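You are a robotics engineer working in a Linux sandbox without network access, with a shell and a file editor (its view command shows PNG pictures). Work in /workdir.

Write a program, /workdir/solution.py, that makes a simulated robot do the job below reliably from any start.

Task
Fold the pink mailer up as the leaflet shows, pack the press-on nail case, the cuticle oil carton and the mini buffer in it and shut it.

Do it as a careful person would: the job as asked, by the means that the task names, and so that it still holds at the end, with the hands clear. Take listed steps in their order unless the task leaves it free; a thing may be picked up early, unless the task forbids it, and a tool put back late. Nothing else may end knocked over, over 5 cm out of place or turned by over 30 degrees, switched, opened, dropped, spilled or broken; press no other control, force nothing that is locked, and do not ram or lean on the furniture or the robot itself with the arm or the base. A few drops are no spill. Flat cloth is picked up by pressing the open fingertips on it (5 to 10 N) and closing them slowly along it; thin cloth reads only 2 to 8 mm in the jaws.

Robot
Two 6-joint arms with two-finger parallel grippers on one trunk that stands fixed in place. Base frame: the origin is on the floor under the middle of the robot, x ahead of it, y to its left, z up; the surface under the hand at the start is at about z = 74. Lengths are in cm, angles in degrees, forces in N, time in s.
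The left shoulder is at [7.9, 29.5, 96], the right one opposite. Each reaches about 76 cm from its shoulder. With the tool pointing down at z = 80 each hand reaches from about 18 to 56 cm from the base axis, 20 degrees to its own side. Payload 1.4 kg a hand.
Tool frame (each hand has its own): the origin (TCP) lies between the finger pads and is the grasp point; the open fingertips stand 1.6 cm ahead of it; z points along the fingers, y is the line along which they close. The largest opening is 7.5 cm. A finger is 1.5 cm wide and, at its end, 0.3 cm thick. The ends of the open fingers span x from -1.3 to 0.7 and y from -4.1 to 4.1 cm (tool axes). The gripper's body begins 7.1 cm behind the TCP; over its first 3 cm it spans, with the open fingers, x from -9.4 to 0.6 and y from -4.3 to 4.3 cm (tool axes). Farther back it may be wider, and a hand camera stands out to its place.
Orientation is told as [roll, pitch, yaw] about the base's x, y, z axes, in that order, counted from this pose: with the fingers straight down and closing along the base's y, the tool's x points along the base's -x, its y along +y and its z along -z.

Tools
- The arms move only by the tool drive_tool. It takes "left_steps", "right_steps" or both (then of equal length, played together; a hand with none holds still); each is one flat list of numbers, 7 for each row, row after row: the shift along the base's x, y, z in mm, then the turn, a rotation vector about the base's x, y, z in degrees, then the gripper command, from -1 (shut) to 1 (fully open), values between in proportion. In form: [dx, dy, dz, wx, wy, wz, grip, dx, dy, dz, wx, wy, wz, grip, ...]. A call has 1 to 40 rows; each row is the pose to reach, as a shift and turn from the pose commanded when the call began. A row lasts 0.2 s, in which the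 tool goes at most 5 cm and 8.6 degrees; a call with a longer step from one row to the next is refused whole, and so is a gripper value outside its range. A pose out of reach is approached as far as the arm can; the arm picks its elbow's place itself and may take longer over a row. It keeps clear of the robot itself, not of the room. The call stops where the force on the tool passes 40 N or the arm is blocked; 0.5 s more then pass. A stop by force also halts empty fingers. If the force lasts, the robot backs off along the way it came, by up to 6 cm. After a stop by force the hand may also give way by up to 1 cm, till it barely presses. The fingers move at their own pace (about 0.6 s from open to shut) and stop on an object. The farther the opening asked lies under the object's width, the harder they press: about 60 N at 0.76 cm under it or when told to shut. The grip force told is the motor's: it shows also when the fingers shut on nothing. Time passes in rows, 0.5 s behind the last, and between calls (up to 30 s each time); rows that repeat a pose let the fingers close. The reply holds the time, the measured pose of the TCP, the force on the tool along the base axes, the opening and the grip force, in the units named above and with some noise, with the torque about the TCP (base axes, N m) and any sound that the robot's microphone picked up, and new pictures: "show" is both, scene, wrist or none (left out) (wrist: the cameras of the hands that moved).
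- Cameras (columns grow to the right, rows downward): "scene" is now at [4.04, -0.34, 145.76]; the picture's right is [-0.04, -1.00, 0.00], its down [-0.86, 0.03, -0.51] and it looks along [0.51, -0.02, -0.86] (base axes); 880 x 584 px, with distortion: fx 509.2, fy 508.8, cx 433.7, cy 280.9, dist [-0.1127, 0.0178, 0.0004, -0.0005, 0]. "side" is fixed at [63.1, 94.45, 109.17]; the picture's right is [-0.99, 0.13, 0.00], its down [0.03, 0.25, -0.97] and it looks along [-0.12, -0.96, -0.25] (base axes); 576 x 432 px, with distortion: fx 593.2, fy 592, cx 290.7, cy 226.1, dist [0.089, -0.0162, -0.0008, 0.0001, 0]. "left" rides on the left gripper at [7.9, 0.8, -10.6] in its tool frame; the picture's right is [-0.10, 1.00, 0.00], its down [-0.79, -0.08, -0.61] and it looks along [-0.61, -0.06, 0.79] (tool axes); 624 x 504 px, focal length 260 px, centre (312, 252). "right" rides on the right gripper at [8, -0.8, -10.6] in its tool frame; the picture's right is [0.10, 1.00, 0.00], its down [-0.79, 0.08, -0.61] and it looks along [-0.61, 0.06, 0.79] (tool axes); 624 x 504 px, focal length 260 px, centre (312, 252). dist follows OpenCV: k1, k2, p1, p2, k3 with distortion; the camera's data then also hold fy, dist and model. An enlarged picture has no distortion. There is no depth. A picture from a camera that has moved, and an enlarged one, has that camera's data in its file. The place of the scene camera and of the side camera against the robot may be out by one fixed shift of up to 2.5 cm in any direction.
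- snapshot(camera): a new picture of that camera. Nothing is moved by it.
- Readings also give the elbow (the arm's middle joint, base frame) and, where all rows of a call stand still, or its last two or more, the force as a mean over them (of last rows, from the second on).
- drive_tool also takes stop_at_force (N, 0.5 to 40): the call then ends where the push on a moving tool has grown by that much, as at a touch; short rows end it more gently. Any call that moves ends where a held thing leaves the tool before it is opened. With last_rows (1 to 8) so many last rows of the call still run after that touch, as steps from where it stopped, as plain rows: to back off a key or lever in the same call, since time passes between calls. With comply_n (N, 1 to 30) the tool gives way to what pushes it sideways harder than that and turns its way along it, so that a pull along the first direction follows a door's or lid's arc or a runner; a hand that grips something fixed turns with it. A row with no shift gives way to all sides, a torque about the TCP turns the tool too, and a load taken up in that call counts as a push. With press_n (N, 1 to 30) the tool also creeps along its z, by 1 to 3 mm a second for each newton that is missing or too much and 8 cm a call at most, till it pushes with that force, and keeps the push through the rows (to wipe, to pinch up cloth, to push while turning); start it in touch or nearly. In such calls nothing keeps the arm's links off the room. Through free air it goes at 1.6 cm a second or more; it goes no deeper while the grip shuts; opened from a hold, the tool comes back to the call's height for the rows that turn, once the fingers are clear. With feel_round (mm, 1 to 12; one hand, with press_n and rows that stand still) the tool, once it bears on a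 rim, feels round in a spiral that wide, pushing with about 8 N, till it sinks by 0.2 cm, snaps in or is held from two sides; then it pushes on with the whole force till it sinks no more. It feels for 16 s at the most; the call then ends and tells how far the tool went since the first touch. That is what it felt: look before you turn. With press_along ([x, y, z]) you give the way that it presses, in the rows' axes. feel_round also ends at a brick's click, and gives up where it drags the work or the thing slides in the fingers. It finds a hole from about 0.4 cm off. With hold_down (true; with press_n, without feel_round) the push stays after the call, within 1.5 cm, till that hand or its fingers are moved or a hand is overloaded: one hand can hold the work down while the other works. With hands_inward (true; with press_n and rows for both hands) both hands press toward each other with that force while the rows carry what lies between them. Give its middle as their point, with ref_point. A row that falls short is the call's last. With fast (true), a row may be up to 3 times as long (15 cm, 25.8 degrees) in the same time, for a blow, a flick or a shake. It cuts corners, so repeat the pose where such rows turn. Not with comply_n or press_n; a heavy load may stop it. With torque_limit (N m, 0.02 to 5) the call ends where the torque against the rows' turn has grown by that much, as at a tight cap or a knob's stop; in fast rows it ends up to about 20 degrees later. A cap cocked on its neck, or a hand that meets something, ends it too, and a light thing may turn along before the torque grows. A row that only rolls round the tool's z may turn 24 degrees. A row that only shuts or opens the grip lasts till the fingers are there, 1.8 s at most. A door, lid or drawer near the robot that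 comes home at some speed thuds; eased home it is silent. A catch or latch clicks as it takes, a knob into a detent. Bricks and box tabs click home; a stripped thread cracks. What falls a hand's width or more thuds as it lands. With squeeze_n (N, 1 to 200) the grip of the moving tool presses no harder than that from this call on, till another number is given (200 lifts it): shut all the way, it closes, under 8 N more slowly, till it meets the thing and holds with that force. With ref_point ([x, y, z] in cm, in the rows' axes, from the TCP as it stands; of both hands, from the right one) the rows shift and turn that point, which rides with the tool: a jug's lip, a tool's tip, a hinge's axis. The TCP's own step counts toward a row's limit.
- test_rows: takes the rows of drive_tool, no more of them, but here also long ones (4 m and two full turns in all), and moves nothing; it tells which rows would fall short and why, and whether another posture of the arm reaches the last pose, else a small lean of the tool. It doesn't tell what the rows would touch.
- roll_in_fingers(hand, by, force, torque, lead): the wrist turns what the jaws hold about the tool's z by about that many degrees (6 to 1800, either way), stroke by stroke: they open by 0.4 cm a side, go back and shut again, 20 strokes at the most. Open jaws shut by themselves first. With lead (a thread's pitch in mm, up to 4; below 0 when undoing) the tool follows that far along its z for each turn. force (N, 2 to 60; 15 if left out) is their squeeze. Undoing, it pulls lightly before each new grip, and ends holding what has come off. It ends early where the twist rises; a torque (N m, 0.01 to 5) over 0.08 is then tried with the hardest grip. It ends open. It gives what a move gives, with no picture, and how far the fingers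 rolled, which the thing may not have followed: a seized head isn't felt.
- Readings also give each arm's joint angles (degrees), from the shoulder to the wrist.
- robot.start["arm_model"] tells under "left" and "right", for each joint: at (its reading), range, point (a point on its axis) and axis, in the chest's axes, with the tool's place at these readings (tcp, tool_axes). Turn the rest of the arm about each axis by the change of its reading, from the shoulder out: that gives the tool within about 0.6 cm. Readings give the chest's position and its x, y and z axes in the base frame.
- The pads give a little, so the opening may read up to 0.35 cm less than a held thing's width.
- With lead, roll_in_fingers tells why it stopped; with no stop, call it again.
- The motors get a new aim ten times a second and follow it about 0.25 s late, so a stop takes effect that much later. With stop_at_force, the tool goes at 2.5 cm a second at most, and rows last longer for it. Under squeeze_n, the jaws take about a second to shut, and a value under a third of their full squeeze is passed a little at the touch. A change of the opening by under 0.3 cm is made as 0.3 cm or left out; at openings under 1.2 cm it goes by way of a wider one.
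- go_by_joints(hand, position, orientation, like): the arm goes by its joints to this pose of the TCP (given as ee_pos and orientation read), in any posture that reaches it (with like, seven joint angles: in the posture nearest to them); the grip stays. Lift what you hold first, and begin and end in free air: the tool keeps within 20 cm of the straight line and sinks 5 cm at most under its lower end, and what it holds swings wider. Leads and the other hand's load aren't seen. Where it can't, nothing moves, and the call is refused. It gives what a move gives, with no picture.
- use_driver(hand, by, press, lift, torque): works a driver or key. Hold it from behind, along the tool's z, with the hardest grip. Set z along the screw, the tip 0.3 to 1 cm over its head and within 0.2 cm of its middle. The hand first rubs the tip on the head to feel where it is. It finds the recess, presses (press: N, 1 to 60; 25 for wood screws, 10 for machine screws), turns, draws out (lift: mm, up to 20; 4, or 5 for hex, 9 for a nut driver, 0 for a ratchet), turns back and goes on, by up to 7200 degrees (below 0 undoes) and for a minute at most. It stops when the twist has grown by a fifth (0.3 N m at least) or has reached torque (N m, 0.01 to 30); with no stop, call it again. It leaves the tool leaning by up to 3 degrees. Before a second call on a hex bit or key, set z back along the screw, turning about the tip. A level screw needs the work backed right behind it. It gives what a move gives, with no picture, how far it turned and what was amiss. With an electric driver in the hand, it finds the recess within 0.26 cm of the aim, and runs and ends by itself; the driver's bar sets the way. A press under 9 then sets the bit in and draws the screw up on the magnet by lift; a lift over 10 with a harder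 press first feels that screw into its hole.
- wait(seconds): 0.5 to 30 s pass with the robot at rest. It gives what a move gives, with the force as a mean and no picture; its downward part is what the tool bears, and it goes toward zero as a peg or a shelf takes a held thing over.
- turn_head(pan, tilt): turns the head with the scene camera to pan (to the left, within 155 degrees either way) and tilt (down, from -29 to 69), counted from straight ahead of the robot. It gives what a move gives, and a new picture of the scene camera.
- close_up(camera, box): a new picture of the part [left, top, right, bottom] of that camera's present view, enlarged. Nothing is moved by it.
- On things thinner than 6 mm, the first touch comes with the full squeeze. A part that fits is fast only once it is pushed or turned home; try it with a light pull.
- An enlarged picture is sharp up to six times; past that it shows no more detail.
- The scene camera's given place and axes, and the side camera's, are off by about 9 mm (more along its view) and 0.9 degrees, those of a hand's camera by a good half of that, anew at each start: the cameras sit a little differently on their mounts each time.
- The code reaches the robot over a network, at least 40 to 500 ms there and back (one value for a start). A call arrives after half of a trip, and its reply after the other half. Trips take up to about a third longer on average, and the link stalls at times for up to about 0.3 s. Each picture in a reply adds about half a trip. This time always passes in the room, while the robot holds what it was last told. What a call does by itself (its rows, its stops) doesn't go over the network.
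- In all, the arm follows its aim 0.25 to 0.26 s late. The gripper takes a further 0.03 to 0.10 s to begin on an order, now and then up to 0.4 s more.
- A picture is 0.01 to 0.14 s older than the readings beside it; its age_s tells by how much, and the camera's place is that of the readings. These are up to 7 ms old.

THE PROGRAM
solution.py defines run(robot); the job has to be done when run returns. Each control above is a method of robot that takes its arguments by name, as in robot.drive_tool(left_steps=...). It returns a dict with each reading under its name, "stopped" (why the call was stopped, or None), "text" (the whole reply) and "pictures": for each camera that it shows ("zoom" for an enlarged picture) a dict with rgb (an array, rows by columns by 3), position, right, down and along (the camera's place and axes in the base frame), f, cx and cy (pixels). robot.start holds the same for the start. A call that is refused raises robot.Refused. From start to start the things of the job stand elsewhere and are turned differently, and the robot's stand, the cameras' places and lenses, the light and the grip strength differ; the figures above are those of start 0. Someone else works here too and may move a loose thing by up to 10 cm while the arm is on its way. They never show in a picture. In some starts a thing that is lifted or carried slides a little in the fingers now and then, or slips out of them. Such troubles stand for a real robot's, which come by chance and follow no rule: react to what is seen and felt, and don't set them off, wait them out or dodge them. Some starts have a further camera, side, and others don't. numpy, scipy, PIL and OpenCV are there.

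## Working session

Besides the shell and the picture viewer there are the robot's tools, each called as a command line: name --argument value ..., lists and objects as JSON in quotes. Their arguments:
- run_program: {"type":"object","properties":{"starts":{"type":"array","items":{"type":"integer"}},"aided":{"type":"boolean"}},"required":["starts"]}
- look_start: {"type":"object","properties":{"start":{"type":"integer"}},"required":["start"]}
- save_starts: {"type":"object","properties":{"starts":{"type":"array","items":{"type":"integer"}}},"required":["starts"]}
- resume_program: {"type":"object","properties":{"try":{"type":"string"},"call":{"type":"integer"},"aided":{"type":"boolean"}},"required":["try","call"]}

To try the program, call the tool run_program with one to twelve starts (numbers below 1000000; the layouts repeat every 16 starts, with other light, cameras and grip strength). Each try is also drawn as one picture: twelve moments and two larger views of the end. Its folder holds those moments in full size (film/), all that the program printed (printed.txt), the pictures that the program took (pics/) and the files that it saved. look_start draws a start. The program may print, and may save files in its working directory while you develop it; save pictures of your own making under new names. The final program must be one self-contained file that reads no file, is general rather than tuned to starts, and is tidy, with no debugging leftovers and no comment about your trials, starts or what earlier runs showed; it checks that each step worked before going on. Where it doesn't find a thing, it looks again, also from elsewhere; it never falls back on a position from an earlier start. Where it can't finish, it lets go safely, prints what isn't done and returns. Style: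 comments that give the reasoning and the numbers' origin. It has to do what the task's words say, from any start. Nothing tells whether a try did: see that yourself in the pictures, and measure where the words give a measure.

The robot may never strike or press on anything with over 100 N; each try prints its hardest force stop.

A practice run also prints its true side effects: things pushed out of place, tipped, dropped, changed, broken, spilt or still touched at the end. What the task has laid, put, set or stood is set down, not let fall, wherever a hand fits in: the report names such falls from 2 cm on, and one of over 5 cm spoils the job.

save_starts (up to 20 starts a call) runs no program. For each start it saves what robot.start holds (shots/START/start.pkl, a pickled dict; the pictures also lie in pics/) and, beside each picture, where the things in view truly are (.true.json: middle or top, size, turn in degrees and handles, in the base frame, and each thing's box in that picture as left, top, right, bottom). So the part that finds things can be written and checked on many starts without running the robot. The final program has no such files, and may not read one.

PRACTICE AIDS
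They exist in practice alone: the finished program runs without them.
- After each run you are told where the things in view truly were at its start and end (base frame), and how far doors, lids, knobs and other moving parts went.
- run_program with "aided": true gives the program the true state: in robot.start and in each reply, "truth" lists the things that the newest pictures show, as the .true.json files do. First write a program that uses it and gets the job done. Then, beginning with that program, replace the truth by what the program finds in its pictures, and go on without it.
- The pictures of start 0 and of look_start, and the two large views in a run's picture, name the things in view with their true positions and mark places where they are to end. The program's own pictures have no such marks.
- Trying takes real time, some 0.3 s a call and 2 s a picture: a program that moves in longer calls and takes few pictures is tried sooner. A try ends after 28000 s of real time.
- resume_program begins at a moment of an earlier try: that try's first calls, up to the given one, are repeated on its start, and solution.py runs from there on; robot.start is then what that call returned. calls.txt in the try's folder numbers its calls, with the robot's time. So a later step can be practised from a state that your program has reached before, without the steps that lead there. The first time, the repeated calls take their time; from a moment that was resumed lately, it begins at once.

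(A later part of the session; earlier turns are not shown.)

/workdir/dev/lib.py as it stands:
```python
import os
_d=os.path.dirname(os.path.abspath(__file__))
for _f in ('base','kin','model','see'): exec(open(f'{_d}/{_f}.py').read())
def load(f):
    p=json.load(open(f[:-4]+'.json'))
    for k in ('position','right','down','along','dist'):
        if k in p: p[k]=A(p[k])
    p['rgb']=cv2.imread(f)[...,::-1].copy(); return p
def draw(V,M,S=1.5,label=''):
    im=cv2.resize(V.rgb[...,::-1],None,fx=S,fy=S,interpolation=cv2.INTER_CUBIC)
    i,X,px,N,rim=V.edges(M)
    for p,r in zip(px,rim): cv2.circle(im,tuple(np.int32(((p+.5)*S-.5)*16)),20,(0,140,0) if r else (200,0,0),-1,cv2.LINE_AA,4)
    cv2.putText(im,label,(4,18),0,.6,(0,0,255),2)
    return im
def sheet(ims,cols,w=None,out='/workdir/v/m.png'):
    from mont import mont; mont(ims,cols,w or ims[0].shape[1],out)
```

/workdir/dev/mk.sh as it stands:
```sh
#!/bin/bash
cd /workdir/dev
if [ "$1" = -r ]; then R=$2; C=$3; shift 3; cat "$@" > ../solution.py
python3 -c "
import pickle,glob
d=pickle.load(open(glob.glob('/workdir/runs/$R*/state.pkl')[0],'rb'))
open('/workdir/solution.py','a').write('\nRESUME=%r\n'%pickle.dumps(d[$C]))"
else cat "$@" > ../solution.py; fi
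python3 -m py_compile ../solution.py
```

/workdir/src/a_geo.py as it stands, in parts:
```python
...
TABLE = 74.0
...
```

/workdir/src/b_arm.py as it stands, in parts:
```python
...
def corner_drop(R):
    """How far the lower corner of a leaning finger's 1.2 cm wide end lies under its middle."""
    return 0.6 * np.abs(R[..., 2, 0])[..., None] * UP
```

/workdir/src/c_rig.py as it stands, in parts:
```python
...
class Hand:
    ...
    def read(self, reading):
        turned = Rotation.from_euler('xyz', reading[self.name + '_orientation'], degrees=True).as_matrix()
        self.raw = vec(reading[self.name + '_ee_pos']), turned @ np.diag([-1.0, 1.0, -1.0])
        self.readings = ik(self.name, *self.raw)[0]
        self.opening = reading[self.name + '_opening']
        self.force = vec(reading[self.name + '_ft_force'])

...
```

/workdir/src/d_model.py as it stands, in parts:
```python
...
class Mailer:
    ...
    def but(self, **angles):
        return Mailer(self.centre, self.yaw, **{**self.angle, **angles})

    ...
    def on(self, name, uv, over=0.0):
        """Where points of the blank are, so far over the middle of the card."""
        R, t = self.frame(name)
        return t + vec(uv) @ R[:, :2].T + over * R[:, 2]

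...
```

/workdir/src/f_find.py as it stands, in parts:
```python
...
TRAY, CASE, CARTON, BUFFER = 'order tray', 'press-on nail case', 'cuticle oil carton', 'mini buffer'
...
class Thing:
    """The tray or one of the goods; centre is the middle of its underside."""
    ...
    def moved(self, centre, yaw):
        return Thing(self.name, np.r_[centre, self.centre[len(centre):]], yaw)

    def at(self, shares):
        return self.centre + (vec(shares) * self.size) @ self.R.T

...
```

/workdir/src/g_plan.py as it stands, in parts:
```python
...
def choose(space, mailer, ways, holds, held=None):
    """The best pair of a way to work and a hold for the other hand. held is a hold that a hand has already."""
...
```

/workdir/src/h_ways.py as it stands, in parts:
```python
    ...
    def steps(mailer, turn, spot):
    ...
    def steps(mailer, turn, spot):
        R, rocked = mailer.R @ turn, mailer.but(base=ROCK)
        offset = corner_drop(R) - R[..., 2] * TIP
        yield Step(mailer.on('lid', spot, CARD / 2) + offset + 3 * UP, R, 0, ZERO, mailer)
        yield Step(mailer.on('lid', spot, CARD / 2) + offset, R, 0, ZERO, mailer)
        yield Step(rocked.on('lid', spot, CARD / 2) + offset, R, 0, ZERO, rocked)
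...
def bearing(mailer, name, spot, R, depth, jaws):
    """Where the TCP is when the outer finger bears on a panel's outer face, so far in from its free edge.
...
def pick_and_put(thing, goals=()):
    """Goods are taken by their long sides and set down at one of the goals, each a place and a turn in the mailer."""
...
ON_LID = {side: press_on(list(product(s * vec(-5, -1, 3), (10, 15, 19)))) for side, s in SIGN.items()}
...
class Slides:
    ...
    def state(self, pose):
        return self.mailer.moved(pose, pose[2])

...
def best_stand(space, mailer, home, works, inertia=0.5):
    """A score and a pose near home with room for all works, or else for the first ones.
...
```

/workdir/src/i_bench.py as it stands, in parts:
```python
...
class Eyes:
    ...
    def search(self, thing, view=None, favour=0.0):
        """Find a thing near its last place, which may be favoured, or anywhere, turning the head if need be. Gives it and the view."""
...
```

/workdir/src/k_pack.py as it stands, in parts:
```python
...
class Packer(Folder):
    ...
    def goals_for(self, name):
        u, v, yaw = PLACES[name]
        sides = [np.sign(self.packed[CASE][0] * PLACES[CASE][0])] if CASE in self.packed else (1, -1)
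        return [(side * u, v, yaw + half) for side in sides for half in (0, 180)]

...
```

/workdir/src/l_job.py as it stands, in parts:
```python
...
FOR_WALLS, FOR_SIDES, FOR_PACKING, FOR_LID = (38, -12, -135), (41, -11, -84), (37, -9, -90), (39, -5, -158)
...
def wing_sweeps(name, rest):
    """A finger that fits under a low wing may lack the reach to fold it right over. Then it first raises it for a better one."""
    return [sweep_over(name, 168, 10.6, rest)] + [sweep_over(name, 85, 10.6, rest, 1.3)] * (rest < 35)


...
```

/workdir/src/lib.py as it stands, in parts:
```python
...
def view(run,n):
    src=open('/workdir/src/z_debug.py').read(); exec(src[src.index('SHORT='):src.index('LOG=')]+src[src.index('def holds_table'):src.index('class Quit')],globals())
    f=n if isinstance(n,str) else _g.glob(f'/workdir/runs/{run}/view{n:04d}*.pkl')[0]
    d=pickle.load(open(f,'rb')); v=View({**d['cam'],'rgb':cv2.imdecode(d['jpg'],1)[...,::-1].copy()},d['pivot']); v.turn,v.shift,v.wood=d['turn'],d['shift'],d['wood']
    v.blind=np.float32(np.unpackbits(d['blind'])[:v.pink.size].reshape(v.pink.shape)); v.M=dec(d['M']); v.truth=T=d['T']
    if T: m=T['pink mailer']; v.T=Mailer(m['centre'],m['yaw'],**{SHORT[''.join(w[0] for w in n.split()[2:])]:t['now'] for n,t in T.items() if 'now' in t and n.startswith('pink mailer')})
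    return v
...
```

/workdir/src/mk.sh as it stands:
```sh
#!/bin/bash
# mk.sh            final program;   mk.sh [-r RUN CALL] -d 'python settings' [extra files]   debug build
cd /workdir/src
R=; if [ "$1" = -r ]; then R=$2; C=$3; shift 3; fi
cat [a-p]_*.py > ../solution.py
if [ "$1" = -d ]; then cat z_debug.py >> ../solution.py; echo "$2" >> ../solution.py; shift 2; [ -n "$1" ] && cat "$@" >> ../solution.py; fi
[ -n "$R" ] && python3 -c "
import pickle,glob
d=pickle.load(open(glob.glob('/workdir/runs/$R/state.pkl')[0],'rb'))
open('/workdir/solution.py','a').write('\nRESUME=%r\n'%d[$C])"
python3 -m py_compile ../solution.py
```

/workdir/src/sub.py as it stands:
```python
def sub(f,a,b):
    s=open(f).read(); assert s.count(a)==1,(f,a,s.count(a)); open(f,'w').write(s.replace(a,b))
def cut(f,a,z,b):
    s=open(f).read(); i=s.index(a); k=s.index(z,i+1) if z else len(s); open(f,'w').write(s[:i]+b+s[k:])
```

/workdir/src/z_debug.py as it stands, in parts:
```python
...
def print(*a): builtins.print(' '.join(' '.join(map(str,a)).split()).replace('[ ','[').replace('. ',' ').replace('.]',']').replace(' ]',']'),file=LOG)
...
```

```bash
cd /workdir/src && sed -n 1,200p h_ways.py
```

```text
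# ---------------------------------------------------------------- ways to handle card

SWEEP_JAWS = 3.5
ROCK = 16
LOOP = 2.3
HEM, HEM_JAWS = 3.3, 3.4  # how far the fingertips reach over a fold of the lid, and the opening that then holds its flap at 140 degrees
EAR_BEND, FRONT_BEND = 170, 156  # as far as they go: then they spring back to about upright
# The angles of a side wall's three creases as it is rolled in. The middle one gives way first, up to its end at 99.
ROLL = ((6, 7, 3), (26, 18, 7), (48, 30, 10), (72, 43, 12), (88, 58, 13), (89, 86, 13), (90, 99, 27), (90, 99, 52))
SLANTS = (0, -15, 15, -30, 30, -45, 45)
GRIP_OF_TABLE = 0.65  # friction of card on the table, from the force while dragging
# Places on the free edges for a finger, clear of the thumb notch and of the tabs.
EDGE = {'front': [(u, -12.2) for u in (-3.5, 3.5)],
        **{'inner' + side: [(s * 22.85, 0)] for side, s in SIGN.items()},
        **{'wing' + side: [(s * 14, 19)] for side, s in SIGN.items()}}


def press_on(spots, force=22, path=(), tray=None, jaws=0, cost=0.0, after=None):
    """Fingertips stand on the mailer's base or in the tray, to hold it or to drag it along a path. Open, they can turn it too."""
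    def steps(mailer, turn, spot):
        def pose(thing):
            R = thing.R @ turn
            return thing.centre + spot @ thing.R[:, :2].T + (TRAY_FLOOR if tray else CARD) * UP - R[..., 2] * TIP + corner_drop(R), R
        p, R = pose(tray or mailer)
        yield Step(p + (6 if tray else 4) * UP, R, jaws, ZERO, mailer)
        yield Step(p + UP, R, jaws, ZERO, mailer)
        yield Step(p, R, jaws, -force * UP, mailer)
        for before, state in zip(path, path[1:]):
            drag = GRIP_OF_TABLE * unit(pose(state)[0] - pose(before)[0])
            yield Step(*pose(state), jaws, force * (drag - UP), mailer if tray else state)
    R, lean = leaning((0, 15, 30, 45) if tray else (0, 11, 22, 32), 12 if jaws else 8)
    level = np.abs(R[:, 2, 1]) * jaws < 0.1
    return Way(steps, (R[level], 0.7 * (lean[level] / 32) ** 2), spots, ('table', TRAY if tray else 'base'), cost=cost, after=after)


def rock_back():
    """Shut fingertips press on the raised lid. The mailer rocks about its back crease, and what lay flat leaves the table."""
    def steps(mailer, turn, spot):
        R, rocked = mailer.R @ turn, mailer.but(base=ROCK)
        offset = corner_drop(R) - R[..., 2] * TIP
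        yield Step(mailer.on('lid', spot, CARD / 2) + offset + 3 * UP, R, 0, ZERO, mailer)
        yield Step(mailer.on('lid', spot, CARD / 2) + offset, R, 0, ZERO, mailer)
        yield Step(rocked.on('lid', spot, CARD / 2) + offset, R, 0, ZERO, rocked)
    R, lean = leaning((0, 15, 30))
    return Way(steps, (R, lean / 100), [(0, 19), (0, 16.5)], ('lid',))


def flip_up(name, force):
    """The outer finger's pad slides against a flat edge, bears hard on it, and carries it up by friction."""
    def steps(mailer, turn, spot):
        R, out = mailer.R @ turn, mailer.crease(name)[1]
        offset = corner_drop(R) - fingertip(R, WIDE, out) - CARD / 2 * UP
        p = mailer.on(name, spot) * (1, 1, 0) + (TABLE + CARD / 2) * UP + offset
        yield Step(p + out + 4 * UP, R, WIDE, ZERO, mailer)
        yield Step(p + out + 0.8 * UP, R, WIDE, ZERO, mailer)
        yield Step(p + out, R, WIDE, -5 * UP, mailer)
        yield Step(p, R, WIDE, -5 * UP - force * out, mailer)
        for angle, share in ((16, 1), (30, 1), (45, 0.8), (60, 0.4)):
            state = mailer.but(**{name: angle})
            yield Step(state.on(name, spot) + offset, R, WIDE, -share * force * out, state)
    # The least lean that keeps the inner finger off the card: the edge slips sooner with more.
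    return Way(steps, turns(PANELS[name][2], (6.5,), (0, -12, 12, -24, 24, -34, 34), (0, 180)), EDGE[name], ('table', name))


def bearing(mailer, name, spot, R, depth, jaws):
    """Where the TCP is when the outer finger bears on a panel's outer face, so far in from its free edge.

    While the panel is flatter than the finger, it is the edge that lies on the finger.
    """
    edge, out = mailer.on(name, spot, -CARD / 2), mailer.crease(name)[1]
    along, face = mailer.across(name)
    finger = -R[..., 2]
    return edge - np.where(dot(finger, face)[..., None] > 0, depth * finger, depth * along - corner_drop(R)) - fingertip(R, jaws, out)


def sweep_over(name, bend, length, rest, cost=0.0, rocked=False):
    """The outer finger goes under a raised panel, leaning, and comes upright as it pushes the panel round its level crease.

    Upright, it keeps its height however the load makes the soft wrist lag.
    """
    def steps(mailer, turn, spot):
        rest, (crease, out, up) = mailer.angle[name], mailer.crease(name)
        jaws, deepest, mailer = (WIDE, 2.4, mailer.but(**{name: ROCK + 1})) if rocked else (SWEEP_JAWS, 1.8, mailer)
        width = dot(mailer.on(name, spot) - crease, mailer.across(name)[0])[..., None]

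        def turned(angle):
            return rot(np.cross(up, out), np.interp(angle, (35, 80), (27, 0))) @ mailer.R @ turn
        R = turned(rest)
        bite = np.clip((mailer.on(name, spot)[..., 2:] - TABLE - 0.3 - corner_drop(R)[..., 2:]) / -R[..., 2:, 2], 0, deepest)
        p, down = bearing(mailer, name, spot, R, bite, jaws), 4 * (bite < deepest)
        yield Step(p + 2 * out + 4 * UP, R, jaws, ZERO, mailer)
        yield Step(p + 2 * out, R, jaws, -down * UP, mailer)
        # A low edge stays on the finger by friction, which takes a push toward the crease.
        stick = np.interp(rest, (22, 35), (6, 0))
        yield Step(p + 0.1 * UP, R, jaws, -stick * out * (not rocked), mailer)
        for angle in [a for a in (25, 45, 65, 85, 110, 132, 152) if mailer.angle[name] + 7 < a < bend - 10] + [bend]:
            state, depth = mailer.but(**{name: angle}), np.interp(angle, (45, 85), (2, 1.3))
            along, face = state.across(name)
            # The push is that for a soft crease: too much would send the finger up and over the edge.
            push = 0.7 * face * crease_torque(length, angle, rest) / (width - depth * (angle > 80)) - along * np.interp(angle, (35, 80), (stick, 0))
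            opening = np.interp(angle, (17, 65), (jaws, SWEEP_JAWS))
            yield Step(bearing(state, name, spot, turned(angle), depth, opening), turned(angle), opening, push, state)
    # Under a low edge there is no room for a slanting fingertip.
    tilts, twists = ((0, -15, 15), (0, 180)) if rest < 20 else ((0, -18, 18, -32, 32), (0, 180, 20, -20, 160, 200))
    return Way(steps, turns(PANELS[name][2], (6, 15, -3), tilts, twists), EDGE[name], ('table', name), cost=cost)


def roll_over(side):
    """The inner finger carries a side flap up and over; the outer one comes down behind the outer wall and backs it."""
    outer, top, inner = creases = wall_creases(side)

    def poses(mailer, turn, spot):
        out, rest = mailer.crease(outer)[1], vec([mailer.angle[name] for name in creases])
        # It ends off the middle, so that the finger's heel is clear of the walls.
        aside, sprung = 2 * turn[..., 1, :1] * (0, 1), rest[1] + rest[2] > 85

        def turned(lean):
            return rot(np.cross(UP, out), lean) @ mailer.R @ turn

        def backing(state, R, jaws, height, push):
            tip = state.on(outer, (SIGN[side] * (9.82 + height), 0) + aside, -CARD / 2)
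            return Step(tip - fingertip(R, jaws, out), R, jaws, push, state)
        # A wall that has sprung open again is first set upright by the outer finger, while the inner one lies on its flap.
        if sprung:
            for wall in np.linspace(rest[0], 86, 4):
                state, R = mailer.but(**{outer: wall}), turned(np.clip(100 - wall, 38, 60))
                p = bearing(state, outer, PANELS[top][1] + aside, R, 1.4, 4.8)
                yield Step(p, R, 4.8, (wall - rest[0]) / 12 * state.across(outer)[1], state)
            yield backing(mailer.but(**{outer: 90}), turned(12), 4.8, 4.5, -3 * out)
        stages = [stage for stage in ROLL[1:] if sum(stage[1:]) > min(rest[1] + rest[2] + 4, 150)]
        for angles in [np.maximum(ROLL[0], rest)] * (not sprung) + stages:
            state = mailer.but(**dict(zip(creases, np.maximum(angles, (rest[0], 0, 0)))))
            slope, fold = sum(state.angle[name] for name in creases), sum(angles[1:])
            R, (along, face) = turned(np.interp(slope, (50, 125), (34, 0))), state.across(inner)
            edge = state.on(inner, spot + np.interp(slope, (16, 160), (0, 1)) * aside, -CARD / 2)
            # The finger draws toward the free edge, for a push the other way would bend the inner crease alone.
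            depth = np.interp(slope, (16, 50, 160, 240), (2, 2.8, 2.6, 1.6))
            tip = edge - np.where(dot(R[..., 2], face)[..., None] < 0, -depth * R[..., 2] - 0.6 * out, depth * along - 0.15 * out)
            jaws = 0 if slope < 130 else min(WIDE, dot(state.crease(top)[0] - state.on(inner, (SIGN[side] * 21, 0)), out) + np.interp(fold, (100, 150), (3, 0.6)))
            yield Step(tip - fingertip(R, jaws, -out), R, jaws, face * crease_torque(11, fold / 2) / 4.2 * (fold < 120), state)
        # The tabs only reach their slots when the fingers squeeze close to them.
        yield backing(mailer.but(**dict.fromkeys(creases, 90)), turned(0), 2.6, 1.7, -8 * UP)

    def steps(mailer, turn, spot):
        mailer = mailer.but(back=90)
        first, *others = poses(mailer.but(**{'fear' + side: 90, 'bear' + side: 90}), turn, spot)
        gap, above = (2.5, UP) if first.jaws == 0 else (1.1, -first.R[..., 2])
        start = first.p + gap * mailer.crease(outer)[1]
        yield from [Step(start + rise * above, first.R, first.jaws, ZERO, mailer) for rise in (4, 0)] + [first] + others
    return Way(steps, turns(PANELS[outer][2], (0,), (0, -15, 15, -28, 28), (0, 180)), EDGE[inner], ('table', *creases, 'fear' + side, 'bear' + side))


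def swing_in(name):
    """Shut fingers reach down beside an ear whose wall is raised, and push it right round its crease."""
    wall, radii = PANELS[name][0], BALLS[:FINGER_BALLS, 3]
    (s, _), (_, t) = PANELS[name][2], PANELS[wall][2]

    def against(state, R, spot, gap=0.0):
        """The TCP's place when the fingers, which widen upward, are at a gap from the ear."""
        p = state.on(name, spot[..., :2]) - TIP * R[..., 2]
        outside, over = state.beside(name, p[..., None, :] + BALLS[:FINGER_BALLS, :3] @ np.swapaxes(R, -1, -2))
        level = state.across(name)[1] * (1, 1, 0)
        return p - (gap + np.where(outside < radii / 2, over + radii + CARD / 2, 0).max(-1)[..., None]) * level / dot(level, level)

    def steps(mailer, turn, spot):
        rest, loose = mailer.angle[name], wall == 'back' and not mailer.stands('L')
        for angle in np.linspace(rest, EAR_BEND, 2 + int((EAR_BEND - rest) / 20)):
            # A wall that nothing holds leans the way that its ear is pushed (angles as measured).
            state = mailer.but(**{name: angle, wall: min(mailer.angle[wall], 90) + loose * np.interp(angle, (0, 45, 90, 135, 170), (28, 22, 8, 0, -5))})
            # The third number of a spot tells how far the hand rolls along with the ear.
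            R = mailer.R @ turn @ spin(spot[..., 2:] * s * t * np.interp(angle, (20, 150), (0, 1)) * UP)
            if angle == rest:
                p = against(mailer, R, spot, 1.4)
                yield Step(p - 6 * R[..., 2], R, 0, ZERO, mailer)
                yield Step(p, R, 0, ZERO, mailer)
            yield Step(against(state, R, spot), R, 0, 0.8 * crease_torque(5.65, angle, rest) / 3.8 * state.across(name)[1], state)
    R, lean = leaning((0, 14, 28, 42))
    heel = atan2(t * R[:, 1, 0], -s * R[:, 0, 0])
    keep, spots = np.abs(heel + 25) < 90, [(s * 13.5, t * 8.8, roll) for roll in (0, 45, 90)]
    # A finger that leans over the loose back wall meets the ear near its crease, and pushes up the wall instead.
    cost = lean / 40 + np.abs(heel + 15) / 120 + (wall == 'back') * 5 * np.maximum(s * R[:, 0, 2] + 0.22, 0)
    return Way(steps, (R[keep], cost[keep]), spots, (name, wall), cost=(0, 0.15, 0.4))


def pinch(mailer, name, turn, spot):
    """The pose of a hand whose fingertips reach to a spot of a panel; turn is given in the panel's frame."""
    R = mailer.frame(name)[0] @ turn
    return mailer.on(name, spot, 0.35 * name.startswith('outer')) - TIP * R[..., 2], R


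def in_plane(out, slants):
    """Tool axes, in a panel's frame, that come over its edge on one side and close on its faces, and their cost."""
    out = vec(*out, 0)
    slant, side = vec(list(product(slants, (1, -1)))).T
    return spin(np.outer(slant, UP)) @ axes(-out + 0 * side[:, None], np.outer(side, np.cross(UP, out))), np.abs(slant) / 100


def take_wall(name, spots, path=()):
    """An upright wall is pinched from above, to keep it and the mailer in place or to slide them along a path."""
    def steps(mailer, turn, spot):
```

```bash
cd /workdir/src && cat > e2.py <<'E'
from sub import *
sub('h_ways.py',"""        bite = np.clip((mailer.on(name, spot)[..., 2:] - TABLE - 0.3 - corner_drop(R)[..., 2:]) / -R[..., 2:, 2], 0, deepest)
        p, down = bearing(mailer, name, spot, R, bite, jaws), 4 * (bite < deepest)
""","""        # A finger that comes near the table feels for it, or it might dig in as it goes on.
        bite = np.maximum((mailer.on(name, spot)[..., 2:] - TABLE - 0.3 - corner_drop(R)[..., 2:]) / -R[..., 2:, 2], 0)
        low = bite < deepest + 0.4 * (not rocked)
        p, down = bearing(mailer, name, spot, R, np.where(low, bite, deepest), jaws), 4 * low
""")
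E
python3 e2.py; cat > t7.py <<'E'
from lib import *
import re,glob
run='140_start95'
j=state(run,532)
fs=sorted(glob.glob(f'/workdir/runs/{run}/view05[45]*h.pkl')); print([f[-9:] for f in fs])
for f in fs[:2]:
    v=view(run,f)
    if v.rgb.shape[1]==880 and v.given['f']<600:
        for fav in (0,.1):
            t,_=j.search(j.space.things[TRAY],v,fav); print(f[-9:],fav,t.centre,t.yaw,j.space.things[TRAY].yaw)
j=state('140_start91',3); M=j.mailer.moved((30.6,-11.2),-142)
for a in (15,21,24,27,30,35):
    p=choose(j.space,M.but(wingR=a),wing_sweeps('wingR',a),[ON_LID['R']]); s=p.steps(M.but(wingR=a)); print(a,round(p.room,1),s[1].p,s[1].push)
for run,n,name in (('137_start74',614,CASE),('137_start75',661,BUFFER),('140_start95',532,CASE)):
    j=state(run,n); b=open(f'/workdir/runs/{run}/log.txt').read().split(f'== {n} ')[1]; g=re.findall(r'goods (.*)',b)[0]
    for key,nm in (('tray',TRAY),('case',CASE),('carton',CARTON),('buffer',BUFFER)):
        x=re.search(key+r'\[(\S+) (\S+) (\S+)\](\S+)',g)
        if x: j.space.things[nm]=Thing(nm,j.mailer.at(*map(float,x.groups()[:3])),float(x[4])+j.mailer.yaw)
        else: j.space.things.pop(nm,None)
    sc,st=best_stand(j.space,j.mailer,FOR_PACKING,[({},[pick_and_put(j.space.things[name],j.goals_for(name))],[])]); print(run,sc,j.mailer.pose,st.pose)
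E
time python3 t7.py; ./mk.sh -d 'TRIES=7; MAX_TIME=7000'
```

```text
['0547h.pkl', '0548h.pkl', '0549h.pkl', '0550h.pkl', '0551h.pkl', '0552h.pkl', '0553h.pkl', '0554h.pkl', '0555h.pkl', '0556h.pkl', '0557h.pkl', '0558h.pkl', '0559h.pkl']Traceback (most recent call last):
  File "/workdir/src/t7.py", line 10, in <module>
    t,_=j.search(j.space.things[TRAY],v,fav); print(f[-9:],fav,t.centre,t.yaw,j.space.things[TRAY].yaw)
        ~~~~~~~~^^^^^^^^^^^^^^^^^^^^^^^^^^^^
  File "/workdir/src/i_bench.py", line 59, in search
    view = view or self.head_view(gaze=gaze)
                   ~~~~~~~~~~~~~~^^^^^^^^^^^
  File "/workdir/src/i_bench.py", line 25, in head_view
    picture = self.rig.picture('scene') if gaze == self.gaze else self.rig.call('turn_head', pan=gaze[0], tilt=gaze[1])['pictures']['scene']
                                                                  ^^^^^^^^
AttributeError: 'Job' object has no attribute 'rig'

real	0m0.668s
user	0m0.754s
sys	0m0.044s
```

```bash
cd /workdir/src && python3 - <<'E'
s=open('t7.py').read()
s=s.replace("for f in fs[:2]:","for f in fs[:9]:").replace("            t,_=j.search(j.space.things[TRAY],v,fav); print(f[-9:],fav,t.centre,t.yaw,j.space.things[TRAY].yaw)",
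"""            try: t,_=j.search(j.space.things[TRAY],v,fav); print(f[-9:],fav,t.centre,t.yaw,j.space.things[TRAY].yaw)
            except AttributeError: print(f[-9:],'next gaze')""")
open('t7.py','w').write(s)
E
time python3 t7.py
```

```text
['0547h.pkl', '0548h.pkl', '0549h.pkl', '0550h.pkl', '0551h.pkl', '0552h.pkl', '0553h.pkl', '0554h.pkl', '0555h.pkl', '0556h.pkl', '0557h.pkl', '0558h.pkl', '0559h.pkl']
0547h.pkl next gaze
0547h.pkl next gaze
0549h.pkl 0 [61.24 21.32 74.  ] -45.0 50.0
0549h.pkl 0.1 [57.88 21.48 74.  ] 43.0 50.0
0550h.pkl next gaze
0550h.pkl next gaze
0551h.pkl next gaze
0551h.pkl next gaze
0555h.pkl next gaze
0555h.pkl next gaze
15 0.3 [ 30.88 -34.97  76.42] [-0. -0. -4.]
21 2.0 [ 31.6  -35.46  76.52] [-0. -0. -4.]
24 2.0 [ 31.48 -35.43  77.05] [0. 0. 0.]
27 1.6 [ 31.44 -35.45  77.51] [0. 0. 0.]
30 1.6 [ 31.54 -35.38  77.75] [0. 0. 0.]
35 2.3 [ 31.73 -34.51  77.59] [0. 0. 0.]
137_start74 1.1276449884685682 [ 40.04  -6.69 -99.99] [  34.  -12. -100.]
137_start75 1.3 [ 37.9   -8.66 -89.75] [ 37.  -9. -90.]
140_start95 1.0725 [  40.27   -6.2  -100.8 ] [  37.  -15. -100.]
real	0m4.889s
user	0m4.815s
sys	0m0.157s
```

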